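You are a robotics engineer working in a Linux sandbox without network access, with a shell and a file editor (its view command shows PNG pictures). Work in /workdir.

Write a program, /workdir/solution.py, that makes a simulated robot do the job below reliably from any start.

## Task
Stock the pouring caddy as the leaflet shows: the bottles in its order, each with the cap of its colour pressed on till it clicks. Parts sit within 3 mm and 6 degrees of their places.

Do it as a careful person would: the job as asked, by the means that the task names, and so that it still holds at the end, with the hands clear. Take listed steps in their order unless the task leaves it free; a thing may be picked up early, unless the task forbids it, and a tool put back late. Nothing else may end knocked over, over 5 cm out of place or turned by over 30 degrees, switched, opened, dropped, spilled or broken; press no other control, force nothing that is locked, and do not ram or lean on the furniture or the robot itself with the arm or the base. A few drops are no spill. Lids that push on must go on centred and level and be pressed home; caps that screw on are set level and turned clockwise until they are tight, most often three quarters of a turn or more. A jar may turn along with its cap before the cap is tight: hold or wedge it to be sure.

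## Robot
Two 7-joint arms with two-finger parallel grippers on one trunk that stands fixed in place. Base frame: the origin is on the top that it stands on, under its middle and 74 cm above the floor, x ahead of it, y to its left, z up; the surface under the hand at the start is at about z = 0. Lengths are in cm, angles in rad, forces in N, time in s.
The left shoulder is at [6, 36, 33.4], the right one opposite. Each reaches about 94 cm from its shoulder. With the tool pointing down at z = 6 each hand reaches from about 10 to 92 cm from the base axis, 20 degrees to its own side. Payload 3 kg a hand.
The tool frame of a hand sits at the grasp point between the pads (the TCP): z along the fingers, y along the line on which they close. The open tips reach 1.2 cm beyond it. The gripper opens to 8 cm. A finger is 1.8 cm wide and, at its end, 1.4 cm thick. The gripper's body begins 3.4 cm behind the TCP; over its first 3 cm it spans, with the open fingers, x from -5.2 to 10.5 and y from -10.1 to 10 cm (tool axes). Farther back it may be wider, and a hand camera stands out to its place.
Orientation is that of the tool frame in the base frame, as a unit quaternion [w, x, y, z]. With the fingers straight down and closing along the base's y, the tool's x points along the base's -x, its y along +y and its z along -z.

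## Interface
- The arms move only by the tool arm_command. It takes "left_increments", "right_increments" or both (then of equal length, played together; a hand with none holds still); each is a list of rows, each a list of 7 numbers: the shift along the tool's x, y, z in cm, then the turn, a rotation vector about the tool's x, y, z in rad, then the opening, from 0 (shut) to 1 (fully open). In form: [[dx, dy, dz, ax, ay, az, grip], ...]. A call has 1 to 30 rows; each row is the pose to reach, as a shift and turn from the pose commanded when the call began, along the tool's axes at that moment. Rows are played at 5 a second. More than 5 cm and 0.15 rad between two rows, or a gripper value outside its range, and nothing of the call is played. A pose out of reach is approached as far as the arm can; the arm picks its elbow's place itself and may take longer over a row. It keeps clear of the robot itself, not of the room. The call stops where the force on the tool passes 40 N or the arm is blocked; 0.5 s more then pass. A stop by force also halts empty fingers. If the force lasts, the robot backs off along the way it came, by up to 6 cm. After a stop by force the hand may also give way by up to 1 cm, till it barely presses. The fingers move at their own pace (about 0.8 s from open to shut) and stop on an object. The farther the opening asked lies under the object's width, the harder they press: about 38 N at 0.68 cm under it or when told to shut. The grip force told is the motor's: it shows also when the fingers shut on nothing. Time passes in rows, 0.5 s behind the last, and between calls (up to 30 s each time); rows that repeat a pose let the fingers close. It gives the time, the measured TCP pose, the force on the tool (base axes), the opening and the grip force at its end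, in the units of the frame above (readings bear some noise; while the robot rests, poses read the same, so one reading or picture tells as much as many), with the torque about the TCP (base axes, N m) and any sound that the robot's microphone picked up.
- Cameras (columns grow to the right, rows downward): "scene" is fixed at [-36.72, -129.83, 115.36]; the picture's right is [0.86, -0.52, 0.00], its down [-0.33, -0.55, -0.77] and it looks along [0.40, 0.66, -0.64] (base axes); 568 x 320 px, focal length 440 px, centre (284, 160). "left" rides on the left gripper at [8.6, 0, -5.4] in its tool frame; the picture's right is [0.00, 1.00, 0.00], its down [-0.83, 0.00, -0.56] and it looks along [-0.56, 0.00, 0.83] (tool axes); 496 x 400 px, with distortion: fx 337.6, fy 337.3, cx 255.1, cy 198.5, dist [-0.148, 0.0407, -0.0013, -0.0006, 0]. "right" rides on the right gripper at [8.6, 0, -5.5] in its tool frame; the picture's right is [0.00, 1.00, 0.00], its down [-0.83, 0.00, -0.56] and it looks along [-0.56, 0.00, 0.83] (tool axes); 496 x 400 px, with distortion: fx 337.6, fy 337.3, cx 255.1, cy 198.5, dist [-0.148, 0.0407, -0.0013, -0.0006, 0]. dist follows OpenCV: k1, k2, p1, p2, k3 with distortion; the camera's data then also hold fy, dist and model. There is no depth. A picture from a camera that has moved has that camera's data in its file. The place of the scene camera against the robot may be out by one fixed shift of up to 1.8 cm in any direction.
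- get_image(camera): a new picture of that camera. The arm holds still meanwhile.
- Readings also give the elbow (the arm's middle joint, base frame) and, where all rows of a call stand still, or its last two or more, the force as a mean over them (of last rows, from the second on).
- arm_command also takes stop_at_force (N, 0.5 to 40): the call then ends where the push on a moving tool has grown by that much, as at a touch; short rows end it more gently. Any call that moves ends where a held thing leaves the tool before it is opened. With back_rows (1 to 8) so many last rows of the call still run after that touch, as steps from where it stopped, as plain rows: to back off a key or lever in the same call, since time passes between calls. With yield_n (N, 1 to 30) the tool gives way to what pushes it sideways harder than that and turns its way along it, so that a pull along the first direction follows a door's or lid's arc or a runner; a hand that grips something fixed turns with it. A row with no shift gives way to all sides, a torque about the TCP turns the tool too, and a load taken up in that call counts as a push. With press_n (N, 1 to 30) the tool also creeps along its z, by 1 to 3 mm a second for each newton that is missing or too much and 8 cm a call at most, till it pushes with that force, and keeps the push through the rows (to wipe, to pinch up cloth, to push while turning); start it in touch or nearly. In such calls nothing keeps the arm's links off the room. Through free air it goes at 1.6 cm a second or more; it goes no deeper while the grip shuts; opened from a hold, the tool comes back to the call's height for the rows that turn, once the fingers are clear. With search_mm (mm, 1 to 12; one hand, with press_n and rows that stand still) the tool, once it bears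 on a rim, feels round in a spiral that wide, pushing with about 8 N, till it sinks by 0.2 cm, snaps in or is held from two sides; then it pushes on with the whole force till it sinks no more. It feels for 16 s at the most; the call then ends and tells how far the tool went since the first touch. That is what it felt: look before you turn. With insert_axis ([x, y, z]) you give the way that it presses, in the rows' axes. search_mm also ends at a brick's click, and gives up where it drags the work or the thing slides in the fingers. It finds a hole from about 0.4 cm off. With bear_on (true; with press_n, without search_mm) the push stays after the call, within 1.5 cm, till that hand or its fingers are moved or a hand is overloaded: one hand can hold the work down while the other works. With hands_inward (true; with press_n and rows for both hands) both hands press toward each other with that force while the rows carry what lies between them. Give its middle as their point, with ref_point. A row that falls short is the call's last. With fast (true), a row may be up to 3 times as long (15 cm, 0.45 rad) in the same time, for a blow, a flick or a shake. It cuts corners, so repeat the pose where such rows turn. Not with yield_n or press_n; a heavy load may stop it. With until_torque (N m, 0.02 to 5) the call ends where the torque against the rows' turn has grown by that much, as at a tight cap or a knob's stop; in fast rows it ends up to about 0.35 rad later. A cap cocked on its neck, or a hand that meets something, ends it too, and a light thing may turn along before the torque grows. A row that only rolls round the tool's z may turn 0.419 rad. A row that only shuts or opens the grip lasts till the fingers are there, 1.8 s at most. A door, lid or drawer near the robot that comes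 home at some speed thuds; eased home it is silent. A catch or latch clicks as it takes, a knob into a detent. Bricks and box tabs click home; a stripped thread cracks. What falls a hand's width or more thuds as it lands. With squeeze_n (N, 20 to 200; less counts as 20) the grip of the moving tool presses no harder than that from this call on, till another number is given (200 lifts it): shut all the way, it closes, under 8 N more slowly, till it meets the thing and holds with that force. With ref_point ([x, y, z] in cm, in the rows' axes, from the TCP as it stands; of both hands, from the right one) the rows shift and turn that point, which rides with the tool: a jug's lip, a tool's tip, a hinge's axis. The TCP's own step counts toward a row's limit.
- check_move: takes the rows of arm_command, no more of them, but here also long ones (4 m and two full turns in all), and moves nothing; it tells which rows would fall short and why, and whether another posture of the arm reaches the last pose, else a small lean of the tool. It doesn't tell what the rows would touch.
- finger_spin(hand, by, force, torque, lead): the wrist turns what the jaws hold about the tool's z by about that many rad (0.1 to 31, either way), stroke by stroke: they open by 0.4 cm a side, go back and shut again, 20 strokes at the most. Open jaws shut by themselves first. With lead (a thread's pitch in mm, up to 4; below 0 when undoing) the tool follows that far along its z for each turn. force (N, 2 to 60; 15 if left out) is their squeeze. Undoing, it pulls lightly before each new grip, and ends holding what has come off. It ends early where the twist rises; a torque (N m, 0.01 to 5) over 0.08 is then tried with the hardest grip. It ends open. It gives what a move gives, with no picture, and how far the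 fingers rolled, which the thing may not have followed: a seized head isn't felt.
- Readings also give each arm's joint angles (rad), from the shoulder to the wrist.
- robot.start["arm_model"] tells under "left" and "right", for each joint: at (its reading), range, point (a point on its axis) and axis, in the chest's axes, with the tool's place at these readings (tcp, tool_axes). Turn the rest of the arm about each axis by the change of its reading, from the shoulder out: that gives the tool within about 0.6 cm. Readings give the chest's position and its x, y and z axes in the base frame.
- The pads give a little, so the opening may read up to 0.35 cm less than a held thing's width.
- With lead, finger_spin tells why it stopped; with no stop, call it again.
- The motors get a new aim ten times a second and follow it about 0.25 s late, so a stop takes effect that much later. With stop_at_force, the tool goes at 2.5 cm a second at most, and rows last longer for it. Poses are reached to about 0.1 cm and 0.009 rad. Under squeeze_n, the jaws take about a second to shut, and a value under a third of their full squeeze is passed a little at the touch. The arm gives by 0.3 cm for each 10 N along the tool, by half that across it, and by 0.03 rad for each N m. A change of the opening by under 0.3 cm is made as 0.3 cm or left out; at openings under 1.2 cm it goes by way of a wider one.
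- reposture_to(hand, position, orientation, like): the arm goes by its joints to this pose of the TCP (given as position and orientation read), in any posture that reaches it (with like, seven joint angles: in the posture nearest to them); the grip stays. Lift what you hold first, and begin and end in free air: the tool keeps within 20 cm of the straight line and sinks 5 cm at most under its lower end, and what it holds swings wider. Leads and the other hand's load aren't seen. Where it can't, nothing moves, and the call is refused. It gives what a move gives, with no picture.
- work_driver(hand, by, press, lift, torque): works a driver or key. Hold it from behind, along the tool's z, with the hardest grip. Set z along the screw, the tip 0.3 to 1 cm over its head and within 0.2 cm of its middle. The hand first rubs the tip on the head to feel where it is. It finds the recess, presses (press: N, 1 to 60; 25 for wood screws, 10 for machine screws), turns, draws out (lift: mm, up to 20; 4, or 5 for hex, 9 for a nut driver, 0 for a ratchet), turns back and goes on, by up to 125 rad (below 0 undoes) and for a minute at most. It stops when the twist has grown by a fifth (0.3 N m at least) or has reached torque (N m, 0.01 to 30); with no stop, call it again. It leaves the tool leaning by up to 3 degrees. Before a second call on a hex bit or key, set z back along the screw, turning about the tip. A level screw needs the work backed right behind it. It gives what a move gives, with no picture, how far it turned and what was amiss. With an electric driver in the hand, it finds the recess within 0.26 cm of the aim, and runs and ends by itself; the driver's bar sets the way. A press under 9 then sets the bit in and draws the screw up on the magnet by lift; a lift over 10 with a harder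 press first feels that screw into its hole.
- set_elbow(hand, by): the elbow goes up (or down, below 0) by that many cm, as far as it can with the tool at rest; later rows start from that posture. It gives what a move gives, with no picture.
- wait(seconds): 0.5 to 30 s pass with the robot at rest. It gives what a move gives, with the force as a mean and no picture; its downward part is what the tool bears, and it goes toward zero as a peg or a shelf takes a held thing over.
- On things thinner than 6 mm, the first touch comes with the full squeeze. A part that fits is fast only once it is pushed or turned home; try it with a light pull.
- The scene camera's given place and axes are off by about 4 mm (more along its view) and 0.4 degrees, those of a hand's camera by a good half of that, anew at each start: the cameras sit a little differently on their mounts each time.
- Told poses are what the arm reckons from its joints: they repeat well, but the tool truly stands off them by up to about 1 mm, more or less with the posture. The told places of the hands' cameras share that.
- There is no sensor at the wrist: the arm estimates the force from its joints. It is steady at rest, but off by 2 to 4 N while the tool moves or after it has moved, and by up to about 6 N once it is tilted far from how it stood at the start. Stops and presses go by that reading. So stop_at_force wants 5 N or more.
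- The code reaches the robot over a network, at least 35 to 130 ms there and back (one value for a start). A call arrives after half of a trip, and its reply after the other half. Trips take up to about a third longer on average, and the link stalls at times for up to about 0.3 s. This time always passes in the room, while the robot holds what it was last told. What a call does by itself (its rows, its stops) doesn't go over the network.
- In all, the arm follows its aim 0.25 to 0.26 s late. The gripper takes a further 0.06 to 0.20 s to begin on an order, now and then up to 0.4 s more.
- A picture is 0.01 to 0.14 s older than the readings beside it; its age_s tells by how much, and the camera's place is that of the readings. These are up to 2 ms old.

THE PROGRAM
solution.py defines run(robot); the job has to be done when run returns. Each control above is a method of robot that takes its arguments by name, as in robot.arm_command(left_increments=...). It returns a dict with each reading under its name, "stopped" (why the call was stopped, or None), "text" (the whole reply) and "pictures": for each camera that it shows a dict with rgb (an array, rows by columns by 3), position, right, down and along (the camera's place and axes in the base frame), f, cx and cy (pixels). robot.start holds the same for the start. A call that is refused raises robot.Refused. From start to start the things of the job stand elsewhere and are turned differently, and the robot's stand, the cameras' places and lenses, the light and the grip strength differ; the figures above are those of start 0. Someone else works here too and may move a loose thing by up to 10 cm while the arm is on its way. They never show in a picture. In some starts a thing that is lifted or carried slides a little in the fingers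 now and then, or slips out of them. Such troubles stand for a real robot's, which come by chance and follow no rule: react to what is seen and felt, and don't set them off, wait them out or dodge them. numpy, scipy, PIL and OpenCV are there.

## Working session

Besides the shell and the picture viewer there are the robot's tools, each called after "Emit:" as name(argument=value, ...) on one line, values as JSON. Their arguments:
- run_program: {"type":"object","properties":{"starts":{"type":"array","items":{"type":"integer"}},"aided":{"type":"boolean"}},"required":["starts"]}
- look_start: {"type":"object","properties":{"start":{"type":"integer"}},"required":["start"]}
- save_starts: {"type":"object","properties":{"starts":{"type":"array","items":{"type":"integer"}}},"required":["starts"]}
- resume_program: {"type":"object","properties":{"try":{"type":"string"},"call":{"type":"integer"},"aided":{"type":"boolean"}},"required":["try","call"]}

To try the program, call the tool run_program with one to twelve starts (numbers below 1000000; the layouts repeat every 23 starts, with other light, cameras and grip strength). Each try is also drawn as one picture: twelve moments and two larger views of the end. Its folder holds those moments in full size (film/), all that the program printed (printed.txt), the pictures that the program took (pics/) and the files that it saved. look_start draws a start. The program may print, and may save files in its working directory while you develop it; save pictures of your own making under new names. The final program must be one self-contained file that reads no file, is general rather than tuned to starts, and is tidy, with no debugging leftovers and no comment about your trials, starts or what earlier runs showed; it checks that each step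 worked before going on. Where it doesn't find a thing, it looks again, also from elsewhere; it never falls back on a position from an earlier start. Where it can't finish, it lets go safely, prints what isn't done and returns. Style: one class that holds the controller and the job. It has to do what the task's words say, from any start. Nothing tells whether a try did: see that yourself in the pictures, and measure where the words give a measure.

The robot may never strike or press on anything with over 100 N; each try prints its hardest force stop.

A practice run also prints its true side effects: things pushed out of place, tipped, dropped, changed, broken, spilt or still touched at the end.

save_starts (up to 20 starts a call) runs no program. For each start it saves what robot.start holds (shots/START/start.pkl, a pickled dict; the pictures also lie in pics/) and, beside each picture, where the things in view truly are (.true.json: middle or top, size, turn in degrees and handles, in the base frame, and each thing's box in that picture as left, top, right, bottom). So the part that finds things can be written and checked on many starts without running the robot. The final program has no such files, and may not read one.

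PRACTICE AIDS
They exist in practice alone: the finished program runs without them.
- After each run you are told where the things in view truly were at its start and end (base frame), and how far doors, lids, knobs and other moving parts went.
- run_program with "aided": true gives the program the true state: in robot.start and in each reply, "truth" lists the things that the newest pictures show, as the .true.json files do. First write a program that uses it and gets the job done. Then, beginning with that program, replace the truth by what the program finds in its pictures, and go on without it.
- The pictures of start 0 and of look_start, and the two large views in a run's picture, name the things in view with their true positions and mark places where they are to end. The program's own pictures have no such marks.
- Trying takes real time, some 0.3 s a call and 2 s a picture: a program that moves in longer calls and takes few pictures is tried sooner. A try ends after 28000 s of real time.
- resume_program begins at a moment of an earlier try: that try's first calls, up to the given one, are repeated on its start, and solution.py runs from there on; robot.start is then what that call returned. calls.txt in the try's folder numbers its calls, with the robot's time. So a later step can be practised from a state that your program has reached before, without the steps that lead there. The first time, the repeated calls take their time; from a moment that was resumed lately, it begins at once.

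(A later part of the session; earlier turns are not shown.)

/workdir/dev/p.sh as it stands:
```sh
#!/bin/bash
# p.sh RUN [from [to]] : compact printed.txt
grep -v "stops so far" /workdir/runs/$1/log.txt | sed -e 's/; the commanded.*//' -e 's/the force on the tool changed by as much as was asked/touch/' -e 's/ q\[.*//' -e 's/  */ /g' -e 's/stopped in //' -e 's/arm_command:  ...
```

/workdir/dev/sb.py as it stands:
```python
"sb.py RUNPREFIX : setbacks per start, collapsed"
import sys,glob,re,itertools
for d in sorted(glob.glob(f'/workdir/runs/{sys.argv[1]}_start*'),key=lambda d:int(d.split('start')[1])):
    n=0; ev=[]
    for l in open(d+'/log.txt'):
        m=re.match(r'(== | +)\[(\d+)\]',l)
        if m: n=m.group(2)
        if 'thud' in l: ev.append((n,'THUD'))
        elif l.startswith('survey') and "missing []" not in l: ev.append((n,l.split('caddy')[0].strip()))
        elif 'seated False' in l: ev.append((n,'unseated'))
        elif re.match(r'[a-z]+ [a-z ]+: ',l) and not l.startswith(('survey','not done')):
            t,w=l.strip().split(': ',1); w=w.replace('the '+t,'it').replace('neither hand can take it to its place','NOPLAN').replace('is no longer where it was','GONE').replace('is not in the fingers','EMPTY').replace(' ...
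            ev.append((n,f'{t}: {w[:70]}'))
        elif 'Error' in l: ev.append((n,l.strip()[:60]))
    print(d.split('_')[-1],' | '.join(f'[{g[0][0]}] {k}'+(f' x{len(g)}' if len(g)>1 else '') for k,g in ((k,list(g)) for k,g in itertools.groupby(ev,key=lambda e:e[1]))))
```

Emit:
run_program(starts=[24,28,34,38,48,49,53,54,55,56,62,63], aided=true)

```text
start 24: the program ran to its end; ended at 1123 s after 765 calls; force stops 0; side effects: none; picture: runs/024_start24/film.png
truly, at the start (base frame, cm): pouring caddy middle [30.9, -0.4, 2.1], turned -91.0 degrees; red paint bottle middle [47.4, 25.4, 4.9], turned 62.0 degrees; orange paint bottle middle [44.5, 37.0, 4.9], turned -86.0 degrees; green paint bottle middle [30.8, 23.0, 4.9], turned 165.0 degrees; purple paint bottle middle [48.1, 14.4, 4.9], turned 165.0 degrees; split cup middle [32.3, -25.5, 2.5], turned -130.0 degrees; cup divider middle [45.0, 7.4, 3.8], turned -76.0 degrees; paint stirrer middle [47.4, -2.1, 6.3], turned 14.0 degrees; cup divider middle [46.3, 2.5, 3.8], turned -76.0 degrees; paint stirrer middle [48.7, -7.0, 6.3], turned 14.0 degrees; measuring cup middle [31.5, -34.3, 2.4], turned 84.0 degrees; flower strainer middle [19.8, -43.1, 2.7], turned -74.0 degrees; small black canvas middle [41.7, -24.7, 0.9], turned -90.0 degrees; red spout cap middle [37.6, -49.0, 0.9], turned -101.0 degrees; orange spout cap middle [47.9, -14.5, 0.9], turned -1.0 degrees; green spout cap middle [54.2, -30.7, 0.9], turned -29.0 degrees
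truly, at the end (base frame, cm): pouring caddy middle [30.9, -0.4, 2.1], turned -91.0 degrees; red paint bottle middle [35.2, 7.6, 6.0], turned 46.0 degrees; orange paint bottle middle [35.0, -8.6, 6.0], turned -177.0 degrees; yellow paint bottle middle [35.2, 2.2, 6.0], turned 104.0 degrees; green paint bottle middle [35.3, 12.9, 6.0], turned 149.0 degrees; blue paint bottle middle [34.9, -13.9, 6.0], turned -149.0 degrees; purple paint bottle middle [35.2, -3.2, 6.0], turned 164.0 degrees; split cup middle [27.6, 11.4, 3.6], turned 89.0 degrees; cup divider middle [27.6, 10.1, 4.8], turned -91.0 degrees; paint stirrer middle [29.1, -15.9, 6.9], turned -91.0 degrees; cup divider middle [27.7, 12.7, 4.8], turned 89.0 degrees; paint stirrer middle [25.5, -15.8, 6.9], turned -91.0 degrees; measuring cup middle [27.6, 3.2, 3.5], turned -173.0 degrees; flower strainer middle [27.4, -3.6, 3.8], turned 90.0 degrees; small black canvas middle [27.3, -10.4, 4.0], turned 89.0 degrees; red spout cap middle [35.2, 7.6, 10.3], turned 15.0 degrees
not done: []
END calls 765 t=1123 real=1353 cpu=107

start 28: the program ran to its end; ended at 1449 s after 916 calls; force stops 0; side effects: none; picture: runs/024_start28/film.png
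truly, at the start (base frame, cm): pouring caddy middle [19.4, 9.5, 2.1], turned 71.0 degrees; red paint bottle middle [40.0, 22.5, 4.9], turned 41.0 degrees; orange paint bottle middle [39.9, 49.4, 4.9], turned 165.0 degrees; yellow paint bottle middle [24.1, 47.2, 4.9], turned 29.0 degrees; green paint bottle middle [44.0, 32.8, 4.9], turned 95.0 degrees; blue paint bottle middle [35.4, 43.1, 4.9], turned 148.0 degrees; purple paint bottle middle [47.2, 20.3, 4.9], turned -59.0 degrees; split cup middle [49.4, -28.1, 2.5], turned -167.0 degrees; cup divider middle [47.6, 12.1, 3.8], turned -90.0 degrees; paint stirrer middle [47.6, 2.2, 6.3], turned 0.0 degrees; cup divider middle [47.6, 7.1, 3.8], turned -90.0 degrees; paint stirrer middle [47.5, -2.8, 6.3], turned 0.0 degrees; measuring cup middle [49.5, -18.0, 2.4], turned 30.0 degrees; flower strainer middle [37.6, -7.9, 2.7], turned 175.0 degrees; small black canvas middle [32.0, -20.5, 0.9], turned 64.0 degrees; red spout cap middle [38.2, 1.8, 0.9], turned -100.0 degrees
truly, at the end (base frame, cm): pouring caddy middle [19.4, 9.5, 2.1], turned 71.0 degrees; orange paint bottle middle [18.1, 18.5, 6.0], turned 116.0 degrees; blue paint bottle middle [19.9, 23.6, 6.0], turned -141.0 degrees; split cup middle [18.6, -2.8, 3.6], turned -109.0 degrees; paint stirrer middle [26.0, 23.6, 6.9], turned 71.0 degrees; paint stirrer middle [29.4, 22.4, 6.9], turned 71.0 degrees; measuring cup middle [21.4, 4.9, 3.5], turned 85.0 degrees; flower strainer middle [23.7, 11.4, 3.8], turned -41.0 degrees; small black canvas middle [25.9, 17.8, 4.0], turned -19.0 degrees; orange spout cap middle [18.1, 18.5, 10.3], turned -42.0 degrees; blue spout cap middle [19.9, 23.6, 10.3], turned -19.0 degrees
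not done: []
END calls 916 t=1448 real=1794 cpu=180

start 34: the program ran to its end; ended at 1318 s after 864 calls; force stops 0; side effects: none; picture: runs/024_start34/film.png
truly, at the start (base frame, cm): pouring caddy middle [30.8, -6.4, 2.1], turned -94.0 degrees; red paint bottle middle [35.7, 32.4, 4.9], turned 73.0 degrees; orange paint bottle middle [20.3, 25.8, 4.9], turned 125.0 degrees; yellow paint bottle middle [42.4, 33.4, 4.9], turned -8.0 degrees; green paint bottle middle [32.0, 41.1, 4.9], turned 155.0 degrees; blue paint bottle middle [16.6, 12.1, 4.9], turned 180.0 degrees; purple paint bottle middle [31.3, 25.8, 4.9], turned 51.0 degrees; split cup middle [53.5, -32.5, 2.5], turned 103.0 degrees; paint stirrer middle [46.3, -8.0, 6.3], turned -10.0 degrees; measuring cup middle [23.5, -35.9, 2.4], turned -24.0 degrees; flower strainer middle [35.2, -30.8, 2.7], turned 120.0 degrees; small black canvas middle [46.0, -22.1, 0.9], turned -124.0 degrees; orange spout cap middle [45.8, -33.6, 0.9], turned -167.0 degrees; yellow spout cap middle [40.7, -39.8, 0.9], turned -95.0 degrees; leaflet middle [63.4, -3.0, 13.3], turned -90.0 degrees; slotted holder middle [47.6, -0.8, 1.3], turned -100.0 degrees
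truly, at the end (base frame, cm): pouring caddy middle [30.8, -6.4, 2.1], turned -94.0 degrees; red paint bottle middle [35.6, 1.5, 6.0], turned 114.0 degrees; orange paint bottle middle [34.4, -14.8, 6.0], turned 136.0 degrees; yellow paint bottle middle [35.2, -4.0, 6.0], turned 48.0 degrees; green paint bottle middle [35.9, 6.7, 6.0], turned 137.0 degrees; blue paint bottle middle [34.1, -20.1, 6.0], turned 146.0 degrees; purple paint bottle middle [34.8, -9.4, 6.0], turned -14.0 degrees; split cup middle [28.2, 5.6, 3.6], turned -94.0 degrees; cup divider middle [28.1, 4.4, 4.8], turned 86.0 degrees; paint stirrer middle [28.1, -21.7, 6.9], turned -94.0 degrees; cup divider middle [28.4, 7.0, 4.8], turned -94.0 degrees; paint stirrer middle [24.6, -21.5, 6.9], turned -94.0 degrees; measuring cup middle [27.7, -2.6, 3.5], turned 106.0 degrees; flower strainer middle [27.2, -9.4, 3.8], turned 146.0 degrees; small black canvas middle [26.8, -16.1, 4.0], turned -94.0 degrees; red spout cap middle [35.6, 1.5, 10.3], turned -42.0 degrees
not done: []
END calls 864 t=1318 real=1624 cpu=148

start 38: the program ran to its end; ended at 2345 s after 1511 calls; force stops 1, the hardest at 40 N; side effects: none; picture: runs/024_start38/film.png
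truly, at the start (base frame, cm): pouring caddy middle [31.1, -9.8, 2.1], turned -90.0 degrees; red paint bottle middle [24.4, 22.9, 4.9], turned 96.0 degrees; orange paint bottle middle [58.7, 12.4, 4.9], turned 171.0 degrees; yellow paint bottle middle [53.7, 18.8, 4.9], turned 106.0 degrees; green paint bottle middle [15.6, -9.1, 4.9], turned 126.0 degrees; blue paint bottle middle [16.2, 5.2, 4.9], turned -129.0 degrees; purple paint bottle middle [19.3, 17.3, 4.9], turned 80.0 degrees; split cup middle [17.2, -53.5, 2.5], turned 27.0 degrees; cup divider middle [45.0, -1.1, 3.8], turned -89.0 degrees; paint stirrer middle [45.2, -10.9, 6.3], turned 1.0 degrees; cup divider middle [45.1, -6.1, 3.8], turned -89.0 degrees; paint stirrer middle [45.3, -15.9, 6.3], turned 1.0 degrees; measuring cup middle [13.4, -22.1, 2.4], turned 51.0 degrees; flower strainer middle [24.3, -43.1, 2.7], turned -122.0 degrees; small black canvas middle [43.7, -35.4, 0.9], turned -112.0 degrees; red spout cap middle [46.8, -47.2, 0.9], turned -130.0 degrees
truly, at the end (base frame, cm): pouring caddy middle [31.2, -9.8, 2.1], turned -90.0 degrees; red paint bottle middle [35.4, -1.8, 6.0], turned 19.0 degrees; orange paint bottle middle [35.2, -17.9, 6.0], turned 140.0 degrees; yellow paint bottle middle [35.3, -7.1, 6.0], turned 61.0 degrees; green paint bottle middle [35.4, 3.6, 6.0], turned 154.0 degrees; blue paint bottle middle [35.2, -23.4, 6.0], turned -159.0 degrees; purple paint bottle middle [35.4, -12.6, 6.0], turned 80.0 degrees; split cup middle [27.9, 2.0, 3.6], turned -90.0 degrees; cup divider middle [27.9, 0.7, 4.8], turned 90.0 degrees; paint stirrer middle [29.4, -25.3, 6.9], turned -91.0 degrees; cup divider middle [27.9, 3.3, 4.8], turned 90.0 degrees; paint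 stirrer middle [25.8, -25.3, 6.9], turned -90.0 degrees; measuring cup middle [27.7, -6.2, 3.5], turned 124.0 degrees; flower strainer middle [27.7, -13.0, 3.8], turned -8.0 degrees; small black canvas middle [27.6, -19.8, 4.0], turned -90.0 degrees; red spout cap middle [35.4, -1.8, 10.3], turned 48.0 degrees
not done: ['black canvas', 'birch stirrer']
END calls 1511 t=2345 real=2665 cpu=336

start 48: the program ran to its end; ended at 1688 s after 1045 calls; force stops 0; side effects: none; picture: runs/024_start48/film.png
truly, at the start (base frame, cm): pouring caddy middle [31.1, 48.1, 2.1], turned -92.0 degrees; red paint bottle middle [38.2, 77.1, 4.9], turned -12.0 degrees; orange paint bottle middle [45.7, 77.3, 4.9], turned -180.0 degrees; yellow paint bottle middle [41.5, 83.8, 4.9], turned -146.0 degrees; green paint bottle middle [27.0, 76.6, 4.9], turned -26.0 degrees; blue paint bottle middle [43.7, 67.7, 4.9], turned -48.0 degrees; purple paint bottle middle [13.7, 74.2, 4.9], turned 131.0 degrees; split cup middle [43.7, 14.2, 2.5], turned -119.0 degrees; cup divider middle [44.7, 55.4, 3.8], turned -85.0 degrees; paint stirrer middle [45.6, 45.7, 6.3], turned 5.0 degrees; cup divider middle [45.1, 50.5, 3.8], turned -85.0 degrees; paint stirrer middle [46.0, 40.7, 6.3], turned 5.0 degrees; measuring cup middle [8.1, 12.0, 2.4], turned -166.0 degrees; flower strainer middle [31.5, 21.9, 2.7], turned -104.0 degrees; small black canvas middle [49.3, 32.4, 0.9], turned 175.0 degrees; red spout cap middle [15.5, 57.1, 0.9], turned 50.0 degrees
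truly, at the end (base frame, cm): pouring caddy middle [31.0, 48.1, 2.1], turned -92.0 degrees; red paint bottle middle [35.5, 56.1, 6.0], turned 16.0 degrees; orange paint bottle middle [34.9, 39.8, 6.0], turned 148.0 degrees; yellow paint bottle middle [35.4, 50.7, 6.0], turned -103.0 degrees; green paint bottle middle [35.7, 61.4, 6.0], turned -57.0 degrees; blue paint bottle middle [34.7, 34.5, 6.0], turned -125.0 degrees; purple paint bottle middle [35.1, 45.2, 6.0], turned 170.0 degrees; split cup middle [28.0, 60.0, 3.6], turned -92.0 degrees; cup divider middle [28.0, 58.7, 4.8], turned -92.0 degrees; paint stirrer middle [28.9, 32.7, 6.9], turned -93.0 degrees; cup divider middle [28.1, 61.3, 4.8], turned -92.0 degrees; paint stirrer middle [25.2, 32.8, 6.9], turned 88.0 degrees; measuring cup middle [27.7, 51.9, 3.5], turned 135.0 degrees; flower strainer middle [27.5, 45.0, 3.8], turned -36.0 degrees; small black canvas middle [27.2, 38.3, 4.0], turned 179.0 degrees; red spout cap middle [35.5, 56.1, 10.3], turned 35.0 degrees
not done: []
END calls 1045 t=1688 real=2023 cpu=268

start 49: the program ran to its end; ended at 4206 s after 2539 calls; force stops 4, the hardest at 45 N; side effects: none; picture: runs/024_start49/film.png
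truly, at the start (base frame, cm): pouring caddy middle [30.7, 36.8, 2.1], turned -90.0 degrees; red paint bottle middle [18.5, 34.1, 4.9], turned 135.0 degrees; yellow paint bottle middle [43.9, 56.6, 4.9], turned 69.0 degrees; green paint bottle middle [29.5, 71.3, 4.9], turned 109.0 degrees; blue paint bottle middle [52.3, 68.4, 4.9], turned 175.0 degrees; split cup middle [43.5, -7.8, 2.5], turned -19.0 degrees; cup divider middle [44.0, 44.5, 3.8], turned -90.0 degrees; paint stirrer middle [44.0, 34.7, 6.3], turned 0.0 degrees; cup divider middle [44.0, 39.5, 3.8], turned -90.0 degrees; paint stirrer middle [44.0, 29.7, 6.3], turned 0.0 degrees; measuring cup middle [50.2, 3.1, 2.4], turned 13.0 degrees; flower strainer middle [9.8, 20.0, 2.7], turned 77.0 degrees; small black canvas middle [34.8, 10.5, 0.9], turned -20.0 degrees; red spout cap middle [44.0, 22.8, 0.9], turned 161.0 degrees; orange spout cap middle [41.9, 14.5, 0.9], turned 91.0 degrees; yellow spout cap middle [12.9, 5.3, 0.9], turned 26.0 degrees
truly, at the end (base frame, cm): pouring caddy middle [30.0, 36.2, 2.1], turned -91.0 degrees; red paint bottle middle [34.5, 49.6, 6.0], turned -39.0 degrees; orange paint bottle middle [34.2, 33.4, 6.0], turned -67.0 degrees; yellow paint bottle middle [34.4, 44.3, 6.0], turned 68.0 degrees; green paint bottle middle [34.6, 55.9, 4.9], turned -167.0 degrees; blue paint bottle middle [34.0, 28.0, 6.0], turned -170.0 degrees; purple paint bottle middle [34.2, 38.8, 6.0], turned -154.0 degrees; split cup middle [38.0, 84.3, 2.5], turned -135.0 degrees; cup divider middle [44.0, 44.5, 3.8], turned -90.0 degrees; paint stirrer middle [20.4, 26.2, 2.5], turned 92.0 degrees; cup divider middle [44.0, 39.5, 3.8], turned -90.0 degrees; paint stirrer middle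 [25.7, 2.6, 0.2], turned 1.0 degrees; measuring cup middle [27.0, 49.2, 3.0], turned 178.0 degrees; flower strainer middle [26.8, 39.1, 3.8], turned -168.0 degrees; small black canvas middle [26.5, 31.9, 4.0], turned -92.0 degrees; red spout cap middle [34.5, 49.6, 10.3], turned 21.0 degrees
not done: ['green bottle', 'green cap', 'white split cup', 'teal divider', 'teal divider', 'sky measuring cup', 'birch stirrer', 'birch stirrer']
END calls 2539 t=4206 real=6524 cpu=1395

start 53: the program ran to its end; ended at 1320 s after 846 calls; force stops 0; side effects: none; picture: runs/024_start53/film.png
truly, at the start (base frame, cm): pouring caddy middle [29.0, 14.3, 2.1], turned -92.0 degrees; red paint bottle middle [31.8, 37.9, 4.9], turned 86.0 degrees; orange paint bottle middle [24.9, 53.4, 4.9], turned -63.0 degrees; yellow paint bottle middle [49.5, 35.8, 4.9], turned 63.0 degrees; green paint bottle middle [7.3, 20.8, 4.9], turned 156.0 degrees; blue paint bottle middle [41.3, 36.6, 4.9], turned 19.0 degrees; purple paint bottle middle [36.3, 49.3, 4.9], turned 45.0 degrees; split cup middle [25.7, -11.4, 2.5], turned -119.0 degrees; cup divider middle [45.5, 24.2, 3.8], turned -87.0 degrees; paint stirrer middle [45.9, 14.4, 6.3], turned 3.0 degrees; cup divider middle [45.7, 19.2, 3.8], turned -87.0 degrees; paint stirrer middle [46.1, 9.4, 6.3], turned 3.0 degrees; measuring cup middle [34.9, -21.5, 2.4], turned -63.0 degrees; flower strainer middle [54.4, -9.9, 2.7], turned 79.0 degrees; small black canvas middle [42.6, -0.1, 0.9], turned 90.0 degrees; red spout cap middle [50.1, -4.3, 0.9], turned -15.0 degrees
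truly, at the end (base frame, cm): pouring caddy middle [29.0, 14.3, 2.1], turned -91.0 degrees; red paint bottle middle [33.4, 22.3, 6.0], turned 99.0 degrees; orange paint bottle middle [33.0, 6.0, 6.0], turned 160.0 degrees; yellow paint bottle middle [33.3, 16.9, 6.0], turned -14.0 degrees; green paint bottle middle [33.5, 27.6, 6.0], turned 139.0 degrees; blue paint bottle middle [32.9, 0.7, 6.0], turned -12.0 degrees; purple paint bottle middle [33.1, 11.5, 6.0], turned -2.0 degrees; split cup middle [25.9, 26.2, 3.6], turned -92.0 degrees; cup divider middle [25.8, 24.8, 4.8], turned 88.0 degrees; paint stirrer middle [27.0, -1.2, 6.9], turned 88.0 degrees; cup divider middle [25.9, 27.5, 4.8], turned -92.0 degrees; paint stirrer middle [23.5, -1.1, 6.9], turned 88.0 degrees; measuring cup middle [25.7, 18.0, 3.5], turned 40.0 degrees; flower strainer middle [25.5, 11.1, 3.8], turned 56.0 degrees; small black canvas middle [25.3, 4.4, 4.0], turned -91.0 degrees; red spout cap middle [33.4, 22.3, 10.3], turned -70.0 degrees
not done: []
END calls 846 t=1320 real=1608 cpu=148

start 54: the program ran to its end; ended at 2285 s after 1368 calls; force stops 1, the hardest at 40 N; side effects: none; picture: runs/024_start54/film.png
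truly, at the start (base frame, cm): pouring caddy middle [22.1, 8.5, 2.1], turned -113.0 degrees; red paint bottle middle [29.6, 46.3, 4.9], turned -75.0 degrees; orange paint bottle middle [49.0, 40.9, 4.9], turned -29.0 degrees; yellow paint bottle middle [41.9, 30.1, 4.9], turned -47.0 degrees; green paint bottle middle [41.9, 37.4, 4.9], turned 70.0 degrees; blue paint bottle middle [18.9, 34.7, 4.9], turned -102.0 degrees; purple paint bottle middle [40.7, 21.1, 4.9], turned -119.0 degrees; split cup middle [20.8, -36.4, 2.5], turned -130.0 degrees; cup divider middle [47.6, 13.5, 3.8], turned -86.0 degrees; paint stirrer middle [48.4, 3.7, 6.3], turned 4.0 degrees; cup divider middle [48.0, 8.5, 3.8], turned -86.0 degrees; paint stirrer middle [48.8, -1.3, 6.3], turned 4.0 degrees; measuring cup middle [40.0, -0.3, 2.4], turned -174.0 degrees; flower strainer middle [28.5, -24.4, 2.7], turned -130.0 degrees; small black canvas middle [8.8, -21.6, 0.9], turned 112.0 degrees; red spout cap middle [44.0, -9.9, 0.9], turned -143.0 degrees
truly, at the end (base frame, cm): pouring caddy middle [22.1, 8.5, 2.1], turned -113.0 degrees; red paint bottle middle [29.0, 14.3, 6.0], turned -142.0 degrees; orange paint bottle middle [22.8, -0.6, 6.0], turned -97.0 degrees; yellow paint bottle middle [27.0, 9.3, 6.0], turned -69.0 degrees; green paint bottle middle [31.0, 19.2, 6.0], turned 78.0 degrees; blue paint bottle middle [20.8, -5.6, 6.0], turned -23.0 degrees; purple paint bottle middle [28.6, 5.7, 4.8], turned -77.0 degrees; split cup middle [23.5, 20.6, 3.6], turned 67.0 degrees; cup divider middle [23.0, 19.4, 4.8], turned 68.0 degrees; paint stirrer middle [14.7, -5.3, 6.9], turned -112.0 degrees; cup divider middle [24.0, 21.8, 4.8], turned 67.0 degrees; paint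 stirrer middle [11.6, -4.0, 6.9], turned -113.0 degrees; measuring cup middle [20.3, 13.0, 3.5], turned 114.0 degrees; flower strainer middle [17.7, 6.8, 3.8], turned 88.0 degrees; small black canvas middle [15.0, 0.6, 4.0], turned -22.0 degrees; red spout cap middle [29.0, 14.3, 10.3], turned 1.0 degrees
not done: ['purple bottle', 'purple cap']
END calls 1368 t=2285 real=2611 cpu=354

start 55: the program ran to its end; ended at 1692 s after 992 calls; force stops 0; side effects: none; picture: runs/024_start55/film.png
truly, at the start (base frame, cm): pouring caddy middle [25.9, 49.8, 2.1], turned -88.0 degrees; red paint bottle middle [8.9, 76.0, 4.9], turned 154.0 degrees; orange paint bottle middle [7.2, 47.6, 4.9], turned -158.0 degrees; yellow paint bottle middle [27.5, 92.7, 4.9], turned 137.0 degrees; green paint bottle middle [29.8, 85.0, 4.9], turned -99.0 degrees; blue paint bottle middle [41.3, 78.5, 4.9], turned 81.0 degrees; purple paint bottle middle [16.7, 73.2, 4.9], turned 76.0 degrees; split cup middle [22.2, 6.1, 2.5], turned -103.0 degrees; cup divider middle [40.4, 55.5, 3.8], turned -93.0 degrees; paint stirrer middle [40.0, 45.7, 6.3], turned -3.0 degrees; cup divider middle [40.2, 50.5, 3.8], turned -93.0 degrees; paint stirrer middle [39.7, 40.7, 6.3], turned -3.0 degrees; flower strainer middle [37.5, 8.8, 2.7], turned 120.0 degrees; small black canvas middle [34.8, 17.2, 0.9], turned 7.0 degrees; orange spout cap middle [19.8, 28.1, 0.9], turned 107.0 degrees; yellow spout cap middle [27.2, 28.6, 0.9], turned 16.0 degrees
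truly, at the end (base frame, cm): pouring caddy middle [26.0, 49.8, 2.1], turned -87.0 degrees; red paint bottle middle [29.7, 58.1, 6.0], turned 112.0 degrees; orange paint bottle middle [30.6, 42.0, 6.0], turned 24.0 degrees; yellow paint bottle middle [30.0, 52.7, 6.0], turned 155.0 degrees; green paint bottle middle [29.5, 63.5, 6.0], turned 174.0 degrees; blue paint bottle middle [30.8, 36.5, 6.0], turned 99.0 degrees; purple paint bottle middle [30.2, 47.4, 6.0], turned 19.0 degrees; split cup middle [22.0, 61.5, 3.6], turned 93.0 degrees; cup divider middle [22.1, 60.2, 4.8], turned -87.0 degrees; paint stirrer middle [25.1, 34.3, 6.9], turned -87.0 degrees; cup divider middle [21.9, 62.7, 4.8], turned -87.0 degrees; paint stirrer middle [21.5, 34.1, 6.9], turned 93.0 degrees; measuring cup middle [22.4, 53.3, 3.5], turned 83.0 degrees; flower strainer middle [22.8, 46.5, 3.8], turned -152.0 degrees; small black canvas middle [23.1, 39.7, 4.0], turned -177.0 degrees; red spout cap middle [29.7, 58.1, 10.3], turned 28.0 degrees
not done: []
END calls 992 t=1692 real=2086 cpu=313

start 56: the program ran to its end; ended at 1202 s after 808 calls; force stops 0; side effects: none; picture: runs/024_start56/film.png
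truly, at the start (base frame, cm): pouring caddy middle [29.2, 12.0, 2.1], turned -91.0 degrees; red paint bottle middle [26.4, 35.3, 4.9], turned -122.0 degrees; orange paint bottle middle [40.7, 47.8, 4.9], turned 9.0 degrees; yellow paint bottle middle [57.8, 54.4, 4.9], turned 102.0 degrees; green paint bottle middle [36.7, 40.9, 4.9], turned 108.0 degrees; purple paint bottle middle [43.0, 32.6, 4.9], turned 4.0 degrees; split cup middle [39.5, -26.8, 2.5], turned 115.0 degrees; measuring cup middle [10.3, 4.2, 2.4], turned -87.0 degrees; flower strainer middle [43.4, 0.9, 2.7], turned 85.0 degrees; small black canvas middle [47.0, -13.2, 0.9], turned -13.0 degrees; red spout cap middle [14.3, -16.4, 0.9], turned -122.0 degrees; orange spout cap middle [61.1, -9.0, 0.9], turned -180.0 degrees; yellow spout cap middle [14.0, 16.3, 0.9], turned -19.0 degrees; green spout cap middle [27.2, -16.3, 0.9], turned -41.0 degrees; blue spout cap middle [40.5, -9.9, 0.9], turned -117.0 degrees; purple spout cap middle [10.2, 12.1, 0.9], turned -149.0 degrees
truly, at the end (base frame, cm): pouring caddy middle [29.2, 12.0, 2.1], turned -91.0 degrees; red paint bottle middle [33.6, 20.1, 6.0], turned 162.0 degrees; orange paint bottle middle [33.2, 3.8, 6.0], turned -113.0 degrees; yellow paint bottle middle [33.4, 14.6, 6.0], turned 27.0 degrees; green paint bottle middle [33.6, 25.3, 6.0], turned 77.0 degrees; blue paint bottle middle [33.2, -1.5, 6.0], turned -82.0 degrees; purple paint bottle middle [33.3, 9.2, 6.0], turned -28.0 degrees; split cup middle [26.0, 23.8, 3.6], turned 89.0 degrees; cup divider middle [25.9, 22.5, 4.8], turned -91.0 degrees; paint stirrer middle [27.4, -3.5, 6.9], turned 90.0 degrees; cup divider middle [26.0, 25.0, 4.8], turned -91.0 degrees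; paint stirrer middle [23.8, -3.5, 6.9], turned 89.0 degrees; measuring cup middle [25.9, 15.7, 3.5], turned 78.0 degrees; flower strainer middle [25.7, 8.8, 3.8], turned 69.0 degrees; small black canvas middle [25.6, 2.0, 4.0], turned -1.0 degrees; red spout cap middle [33.6, 20.1, 10.3], turned -61.0 degrees
not done: []
END calls 808 t=1202 real=1460 cpu=111

start 62: the program ran to its end; ended at 1457 s after 980 calls; force stops 0; side effects: none; picture: runs/024_start62/film.png
truly, at the start (base frame, cm): pouring caddy middle [31.6, -2.2, 2.1], turned -89.0 degrees; red paint bottle middle [18.5, 14.3, 4.9], turned -104.0 degrees; orange paint bottle middle [44.0, 16.2, 4.9], turned -33.0 degrees; yellow paint bottle middle [22.0, 34.3, 4.9], turned -106.0 degrees; green paint bottle middle [11.3, 1.0, 4.9], turned -139.0 degrees; blue paint bottle middle [5.0, 14.4, 4.9], turned -9.0 degrees; purple paint bottle middle [36.9, 33.5, 4.9], turned -49.0 degrees; split cup middle [41.2, -31.4, 2.5], turned 148.0 degrees; cup divider middle [44.7, 5.6, 3.8], turned -92.0 degrees; paint stirrer middle [44.1, -9.2, 6.3], turned -2.0 degrees; measuring cup middle [17.0, -24.8, 2.4], turned -146.0 degrees; flower strainer middle [8.1, -21.1, 2.7], turned 103.0 degrees; small black canvas middle [43.2, -44.9, 0.9], turned 164.0 degrees; red spout cap middle [24.8, -33.2, 0.9], turned -2.0 degrees; orange spout cap middle [33.1, -32.6, 0.9], turned -159.0 degrees; yellow spout cap middle [25.0, -26.2, 0.9], turned -160.0 degrees
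truly, at the end (base frame, cm): pouring caddy middle [31.6, -2.2, 2.1], turned -89.0 degrees; red paint bottle middle [35.6, 5.9, 6.0], turned -147.0 degrees; orange paint bottle middle [36.0, -10.1, 6.0], turned -45.0 degrees; yellow paint bottle middle [35.6, 0.6, 6.0], turned -150.0 degrees; green paint bottle middle [35.5, 11.4, 6.0], turned -167.0 degrees; blue paint bottle middle [36.1, -15.7, 6.0], turned -10.0 degrees; purple paint bottle middle [35.8, -4.8, 6.0], turned -152.0 degrees; split cup middle [27.8, 9.5, 3.6], turned 91.0 degrees; cup divider middle [27.9, 8.2, 4.8], turned 91.0 degrees; paint stirrer middle [30.3, -17.7, 6.9], turned -89.0 degrees; cup divider middle [27.8, 10.8, 4.8], turned 91.0 degrees; paint stirrer middle [26.7, -17.7, 6.9], turned -89.0 degrees; measuring cup middle [28.1, 1.3, 3.5], turned 79.0 degrees; flower strainer middle [28.2, -5.4, 3.8], turned 165.0 degrees; small black canvas middle [28.4, -12.2, 4.0], turned 1.0 degrees; red spout cap middle [35.6, 5.9, 10.3], turned 47.0 degrees
not done: []
END calls 980 t=1457 real=1781 cpu=171

start 63: the program ran to its end; ended at 1595 s after 999 calls; force stops 0; side effects: none; picture: runs/024_start63/film.png
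truly, at the start (base frame, cm): pouring caddy middle [31.0, 27.0, 2.1], turned -90.0 degrees; red paint bottle middle [18.5, 30.0, 4.9], turned 134.0 degrees; orange paint bottle middle [29.1, 51.7, 4.9], turned -88.0 degrees; yellow paint bottle middle [17.4, 21.5, 4.9], turned 62.0 degrees; green paint bottle middle [49.9, 40.4, 4.9], turned -65.0 degrees; blue paint bottle middle [43.8, 45.3, 4.9], turned -2.0 degrees; purple paint bottle middle [39.0, 55.0, 4.9], turned 104.0 degrees; split cup middle [35.8, 0.8, 2.5], turned -162.0 degrees; cup divider middle [44.5, 34.1, 3.8], turned -86.0 degrees; paint stirrer middle [45.1, 24.3, 6.3], turned 4.0 degrees; cup divider middle [44.8, 29.1, 3.8], turned -86.0 degrees; paint stirrer middle [45.5, 19.3, 6.3], turned 4.0 degrees; measuring cup middle [5.6, 13.3, 2.4], turned 53.0 degrees; flower strainer middle [58.6, -4.3, 2.7], turned -141.0 degrees; small black canvas middle [34.3, -10.6, 0.9], turned -41.0 degrees; red spout cap middle [13.2, 5.1, 0.9], turned 11.0 degrees
truly, at the end (base frame, cm): pouring caddy middle [31.0, 27.0, 2.1], turned -90.0 degrees; red paint bottle middle [35.2, 35.2, 6.0], turned 73.0 degrees; orange paint bottle middle [35.1, 18.9, 6.0], turned -118.0 degrees; yellow paint bottle middle [35.2, 29.7, 6.0], turned 17.0 degrees; green paint bottle middle [35.1, 40.5, 6.0], turned -34.0 degrees; blue paint bottle middle [35.1, 13.5, 6.0], turned -32.0 degrees; purple paint bottle middle [35.1, 24.3, 6.0], turned 91.0 degrees; split cup middle [27.7, 38.8, 3.6], turned 90.0 degrees; cup divider middle [27.7, 37.5, 4.8], turned 90.0 degrees; paint stirrer middle [29.5, 11.5, 6.9], turned 90.0 degrees; cup divider middle [27.7, 40.1, 4.8], turned -90.0 degrees; paint stirrer middle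 [25.8, 11.5, 6.9], turned 90.0 degrees; measuring cup middle [27.5, 30.6, 3.5], turned -116.0 degrees; flower strainer middle [27.6, 23.8, 3.8], turned -81.0 degrees; small black canvas middle [27.6, 17.1, 4.0], turned -180.0 degrees; red spout cap middle [35.2, 35.2, 10.3], turned -37.0 degrees
not done: []
END calls 999 t=1595 real=1967 cpu=258
```

```bash
cd /workdir/dev; cat b.sh; python3 sb.py 024 | cut -c1-200 | head -120
```

```text
#!/bin/bash
# b.sh RUN a b : brief log
W=${W:-135} /workdir/dev/p.sh $1 $2 $3 | grep -v "${X:-resight\|settle\|^==\|edge at\|TEXT\|neither\|release}" | sed 's/^ \[[0-9]*\] no pick/no pick/' | awk '!/^no pick/ || !s[$0]++' | uniq
start24 [673] sky measuring cup: it does not go in
start28 [251] green cap: there was no good place for it | [657] white split cup: it GONE
start34 
start38 [505] THUD | [505] blue cap: stopped (right hand): the held thing left the tool | [577] THUD | [577] blue cap: it EMPTY | [766] white split cup: row 3 (right hand): the force on the tool chang
start48 [130] purple bottle: it EMPTY | [154] THUD | [154] purple bottle: stopped (left hand): the held thing left the tool | [176] purple bottle: it EMPTY | [498] purple cap: no free way for the righ
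start49 [57] green bottle: it does not go in x9 | [298] red bottle: no free way for the right arm x3 | [529] red cap: it does not go in | [805] white split cup: it does not go in x9 | [1147] sky measu
start53 [220] green cap: the pink strainer GONE | [592] white split cup: no free way for the left arm
start54 [75] red bottle: it EMPTY | [110] THUD | [110] red bottle: stopped (right hand): the held thing left the tool | [192] THUD | [192] purple bottle: stopped (right hand): the held thing left the 
start55 [370] yellow cap: no free way for the right arm | [642] black canvas: no free way for the right arm x2 | [693] pink strainer: no free way for the left arm x9 | [788] sky measuring cup: no free
start56 [713] sky measuring cup: it does not go in
start62 [201] blue bottle: it EMPTY | [666] white split cup: it GONE | [941] birch stirrer: it does not go in
start63 [234] green cap: it GONE | [351] yellow cap: it EMPTY | [611] THUD | [611] white split cup: stopped (left hand): the held thing left the tool | [634] white split cup: no free way for the left 
```

```bash
cd /workdir/dev; W=170 X="resight\|settle\|TEXT\|neither\|release" ./b.sh 024_start49 40 135 | head -70
```

```text
 [47] put seat [34.79 55.76 1.6 ] cost 1.5
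 [50] aim [0.3 0.3 0.3] gap 2.24 dgrip [-0. 0. -0.] [0.39 -0.31 -0. ] dhost [-0.05 -0.08 0. ] green bottle err [0.06 -0.01 -0.03] tilt 0 brown caddy err [-0.05 5.34 0. ] 
 [53] aim [0.34 0.34 0.34] gap 2.24 dgrip [-0. 0. -0.] [-0.01 0.01 -0. ] dhost [0.05 0.02 0. ] green bottle err [0.04 0.06 0.01] tilt 1 brown caddy err [0. 5.36 0. ] tilt
 [55] STOP row 3 (left hand): touch
 [57] STOP row 3 (left hand): touch
green bottle: the green bottle does not go in
== [58] t=104 real=170 green bottle
 [58] put seat [34.72 55.71 1.1 ] cost 1.6
 [61] aim [0.3 0.33 0.34] gap 2.24 dgrip [-0.01 -0. -0.03] [-0.12 2.04 0.01] dhost [-0.05 0.01 0. ] green bottle err [0.05 0.03 -0.06] tilt 3 brown caddy err [-0.05 5.37 
 [64] aim [0.28 0.29 0.29] gap 2.24 dgrip [-0.01 -0. -0.01] [-0.1 0.23 0. ] dhost [0.08 -0.03 0. ] green bottle err [0.06 0.07 0.04] tilt 1 brown caddy err [0.04 5.34 0. 
 [70] STOP row 3 (left hand): touch
 [72] STOP row 3 (left hand): touch
green bottle: the green bottle does not go in
== [73] t=136 real=213 green bottle
 [73] put seat [34.74 55.7 1.1 ] cost 2.8
 [76] REFUSED reposture_to it found no way there; nothing moved
 [80] REFUSED reposture_to it found no way there; nothing moved
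 [89] aim [0.42 0.47 0.48] gap 2.21 dgrip [-0.01 -0. -0.04] [-0.23 3.15 0.02] dhost [-0.02 0.03 0. ] green bottle err [-0.02 0.01 0.12] tilt 5 brown caddy err [0.02 5.37 
 [92] aim [0.43 0.45 0.45] gap 2.21 dgrip [-0.02 -0.01 -0.03] [-0.06 0.38 0. ] dhost [0.07 0.03 0. ] green bottle err [-0.01 0.04 0.14] tilt 2 brown caddy err [0.09 5.4 0
 [98] STOP row 3 (left hand): touch
 [100] STOP row 3 (left hand): touch
green bottle: the green bottle does not go in
== [101] t=186 real=270 green bottle
 [101] put stopover [50. 84.24 0. ] cost 4.1
 [106] aim [0.29 0.28 0.29] gap 2.21 dgrip [-0.01 0.01 -0.01] [-0.98 -1.13 0.1 ] dhost None green bottle err [0.01 -0.02 0.11] tilt 1 
 [109] aim [0.25 0.25 0.25] gap 2.21 dgrip [-0. -0.01 -0. ] [-0.11 -0.06 0.01] dhost None green bottle err [-0.05 0.01 0.08] tilt 1 
 [111] STOP row 5 (left hand): touch
== [114] t=209 real=300 green bottle
 [123] locate green bottle [0. 0.41] [50.02 84.25 4.9 ] lean 0 level True base None green bottle err [-0.08 0.05 0. ] tilt 0 cpu 9
 [123] pick green bottle [50.02 84.25 4.9 ] left lean 0 w2.26 cost 1.4
 [133] put seat [34.84 55.74 1.1 ] cost 2.3
```

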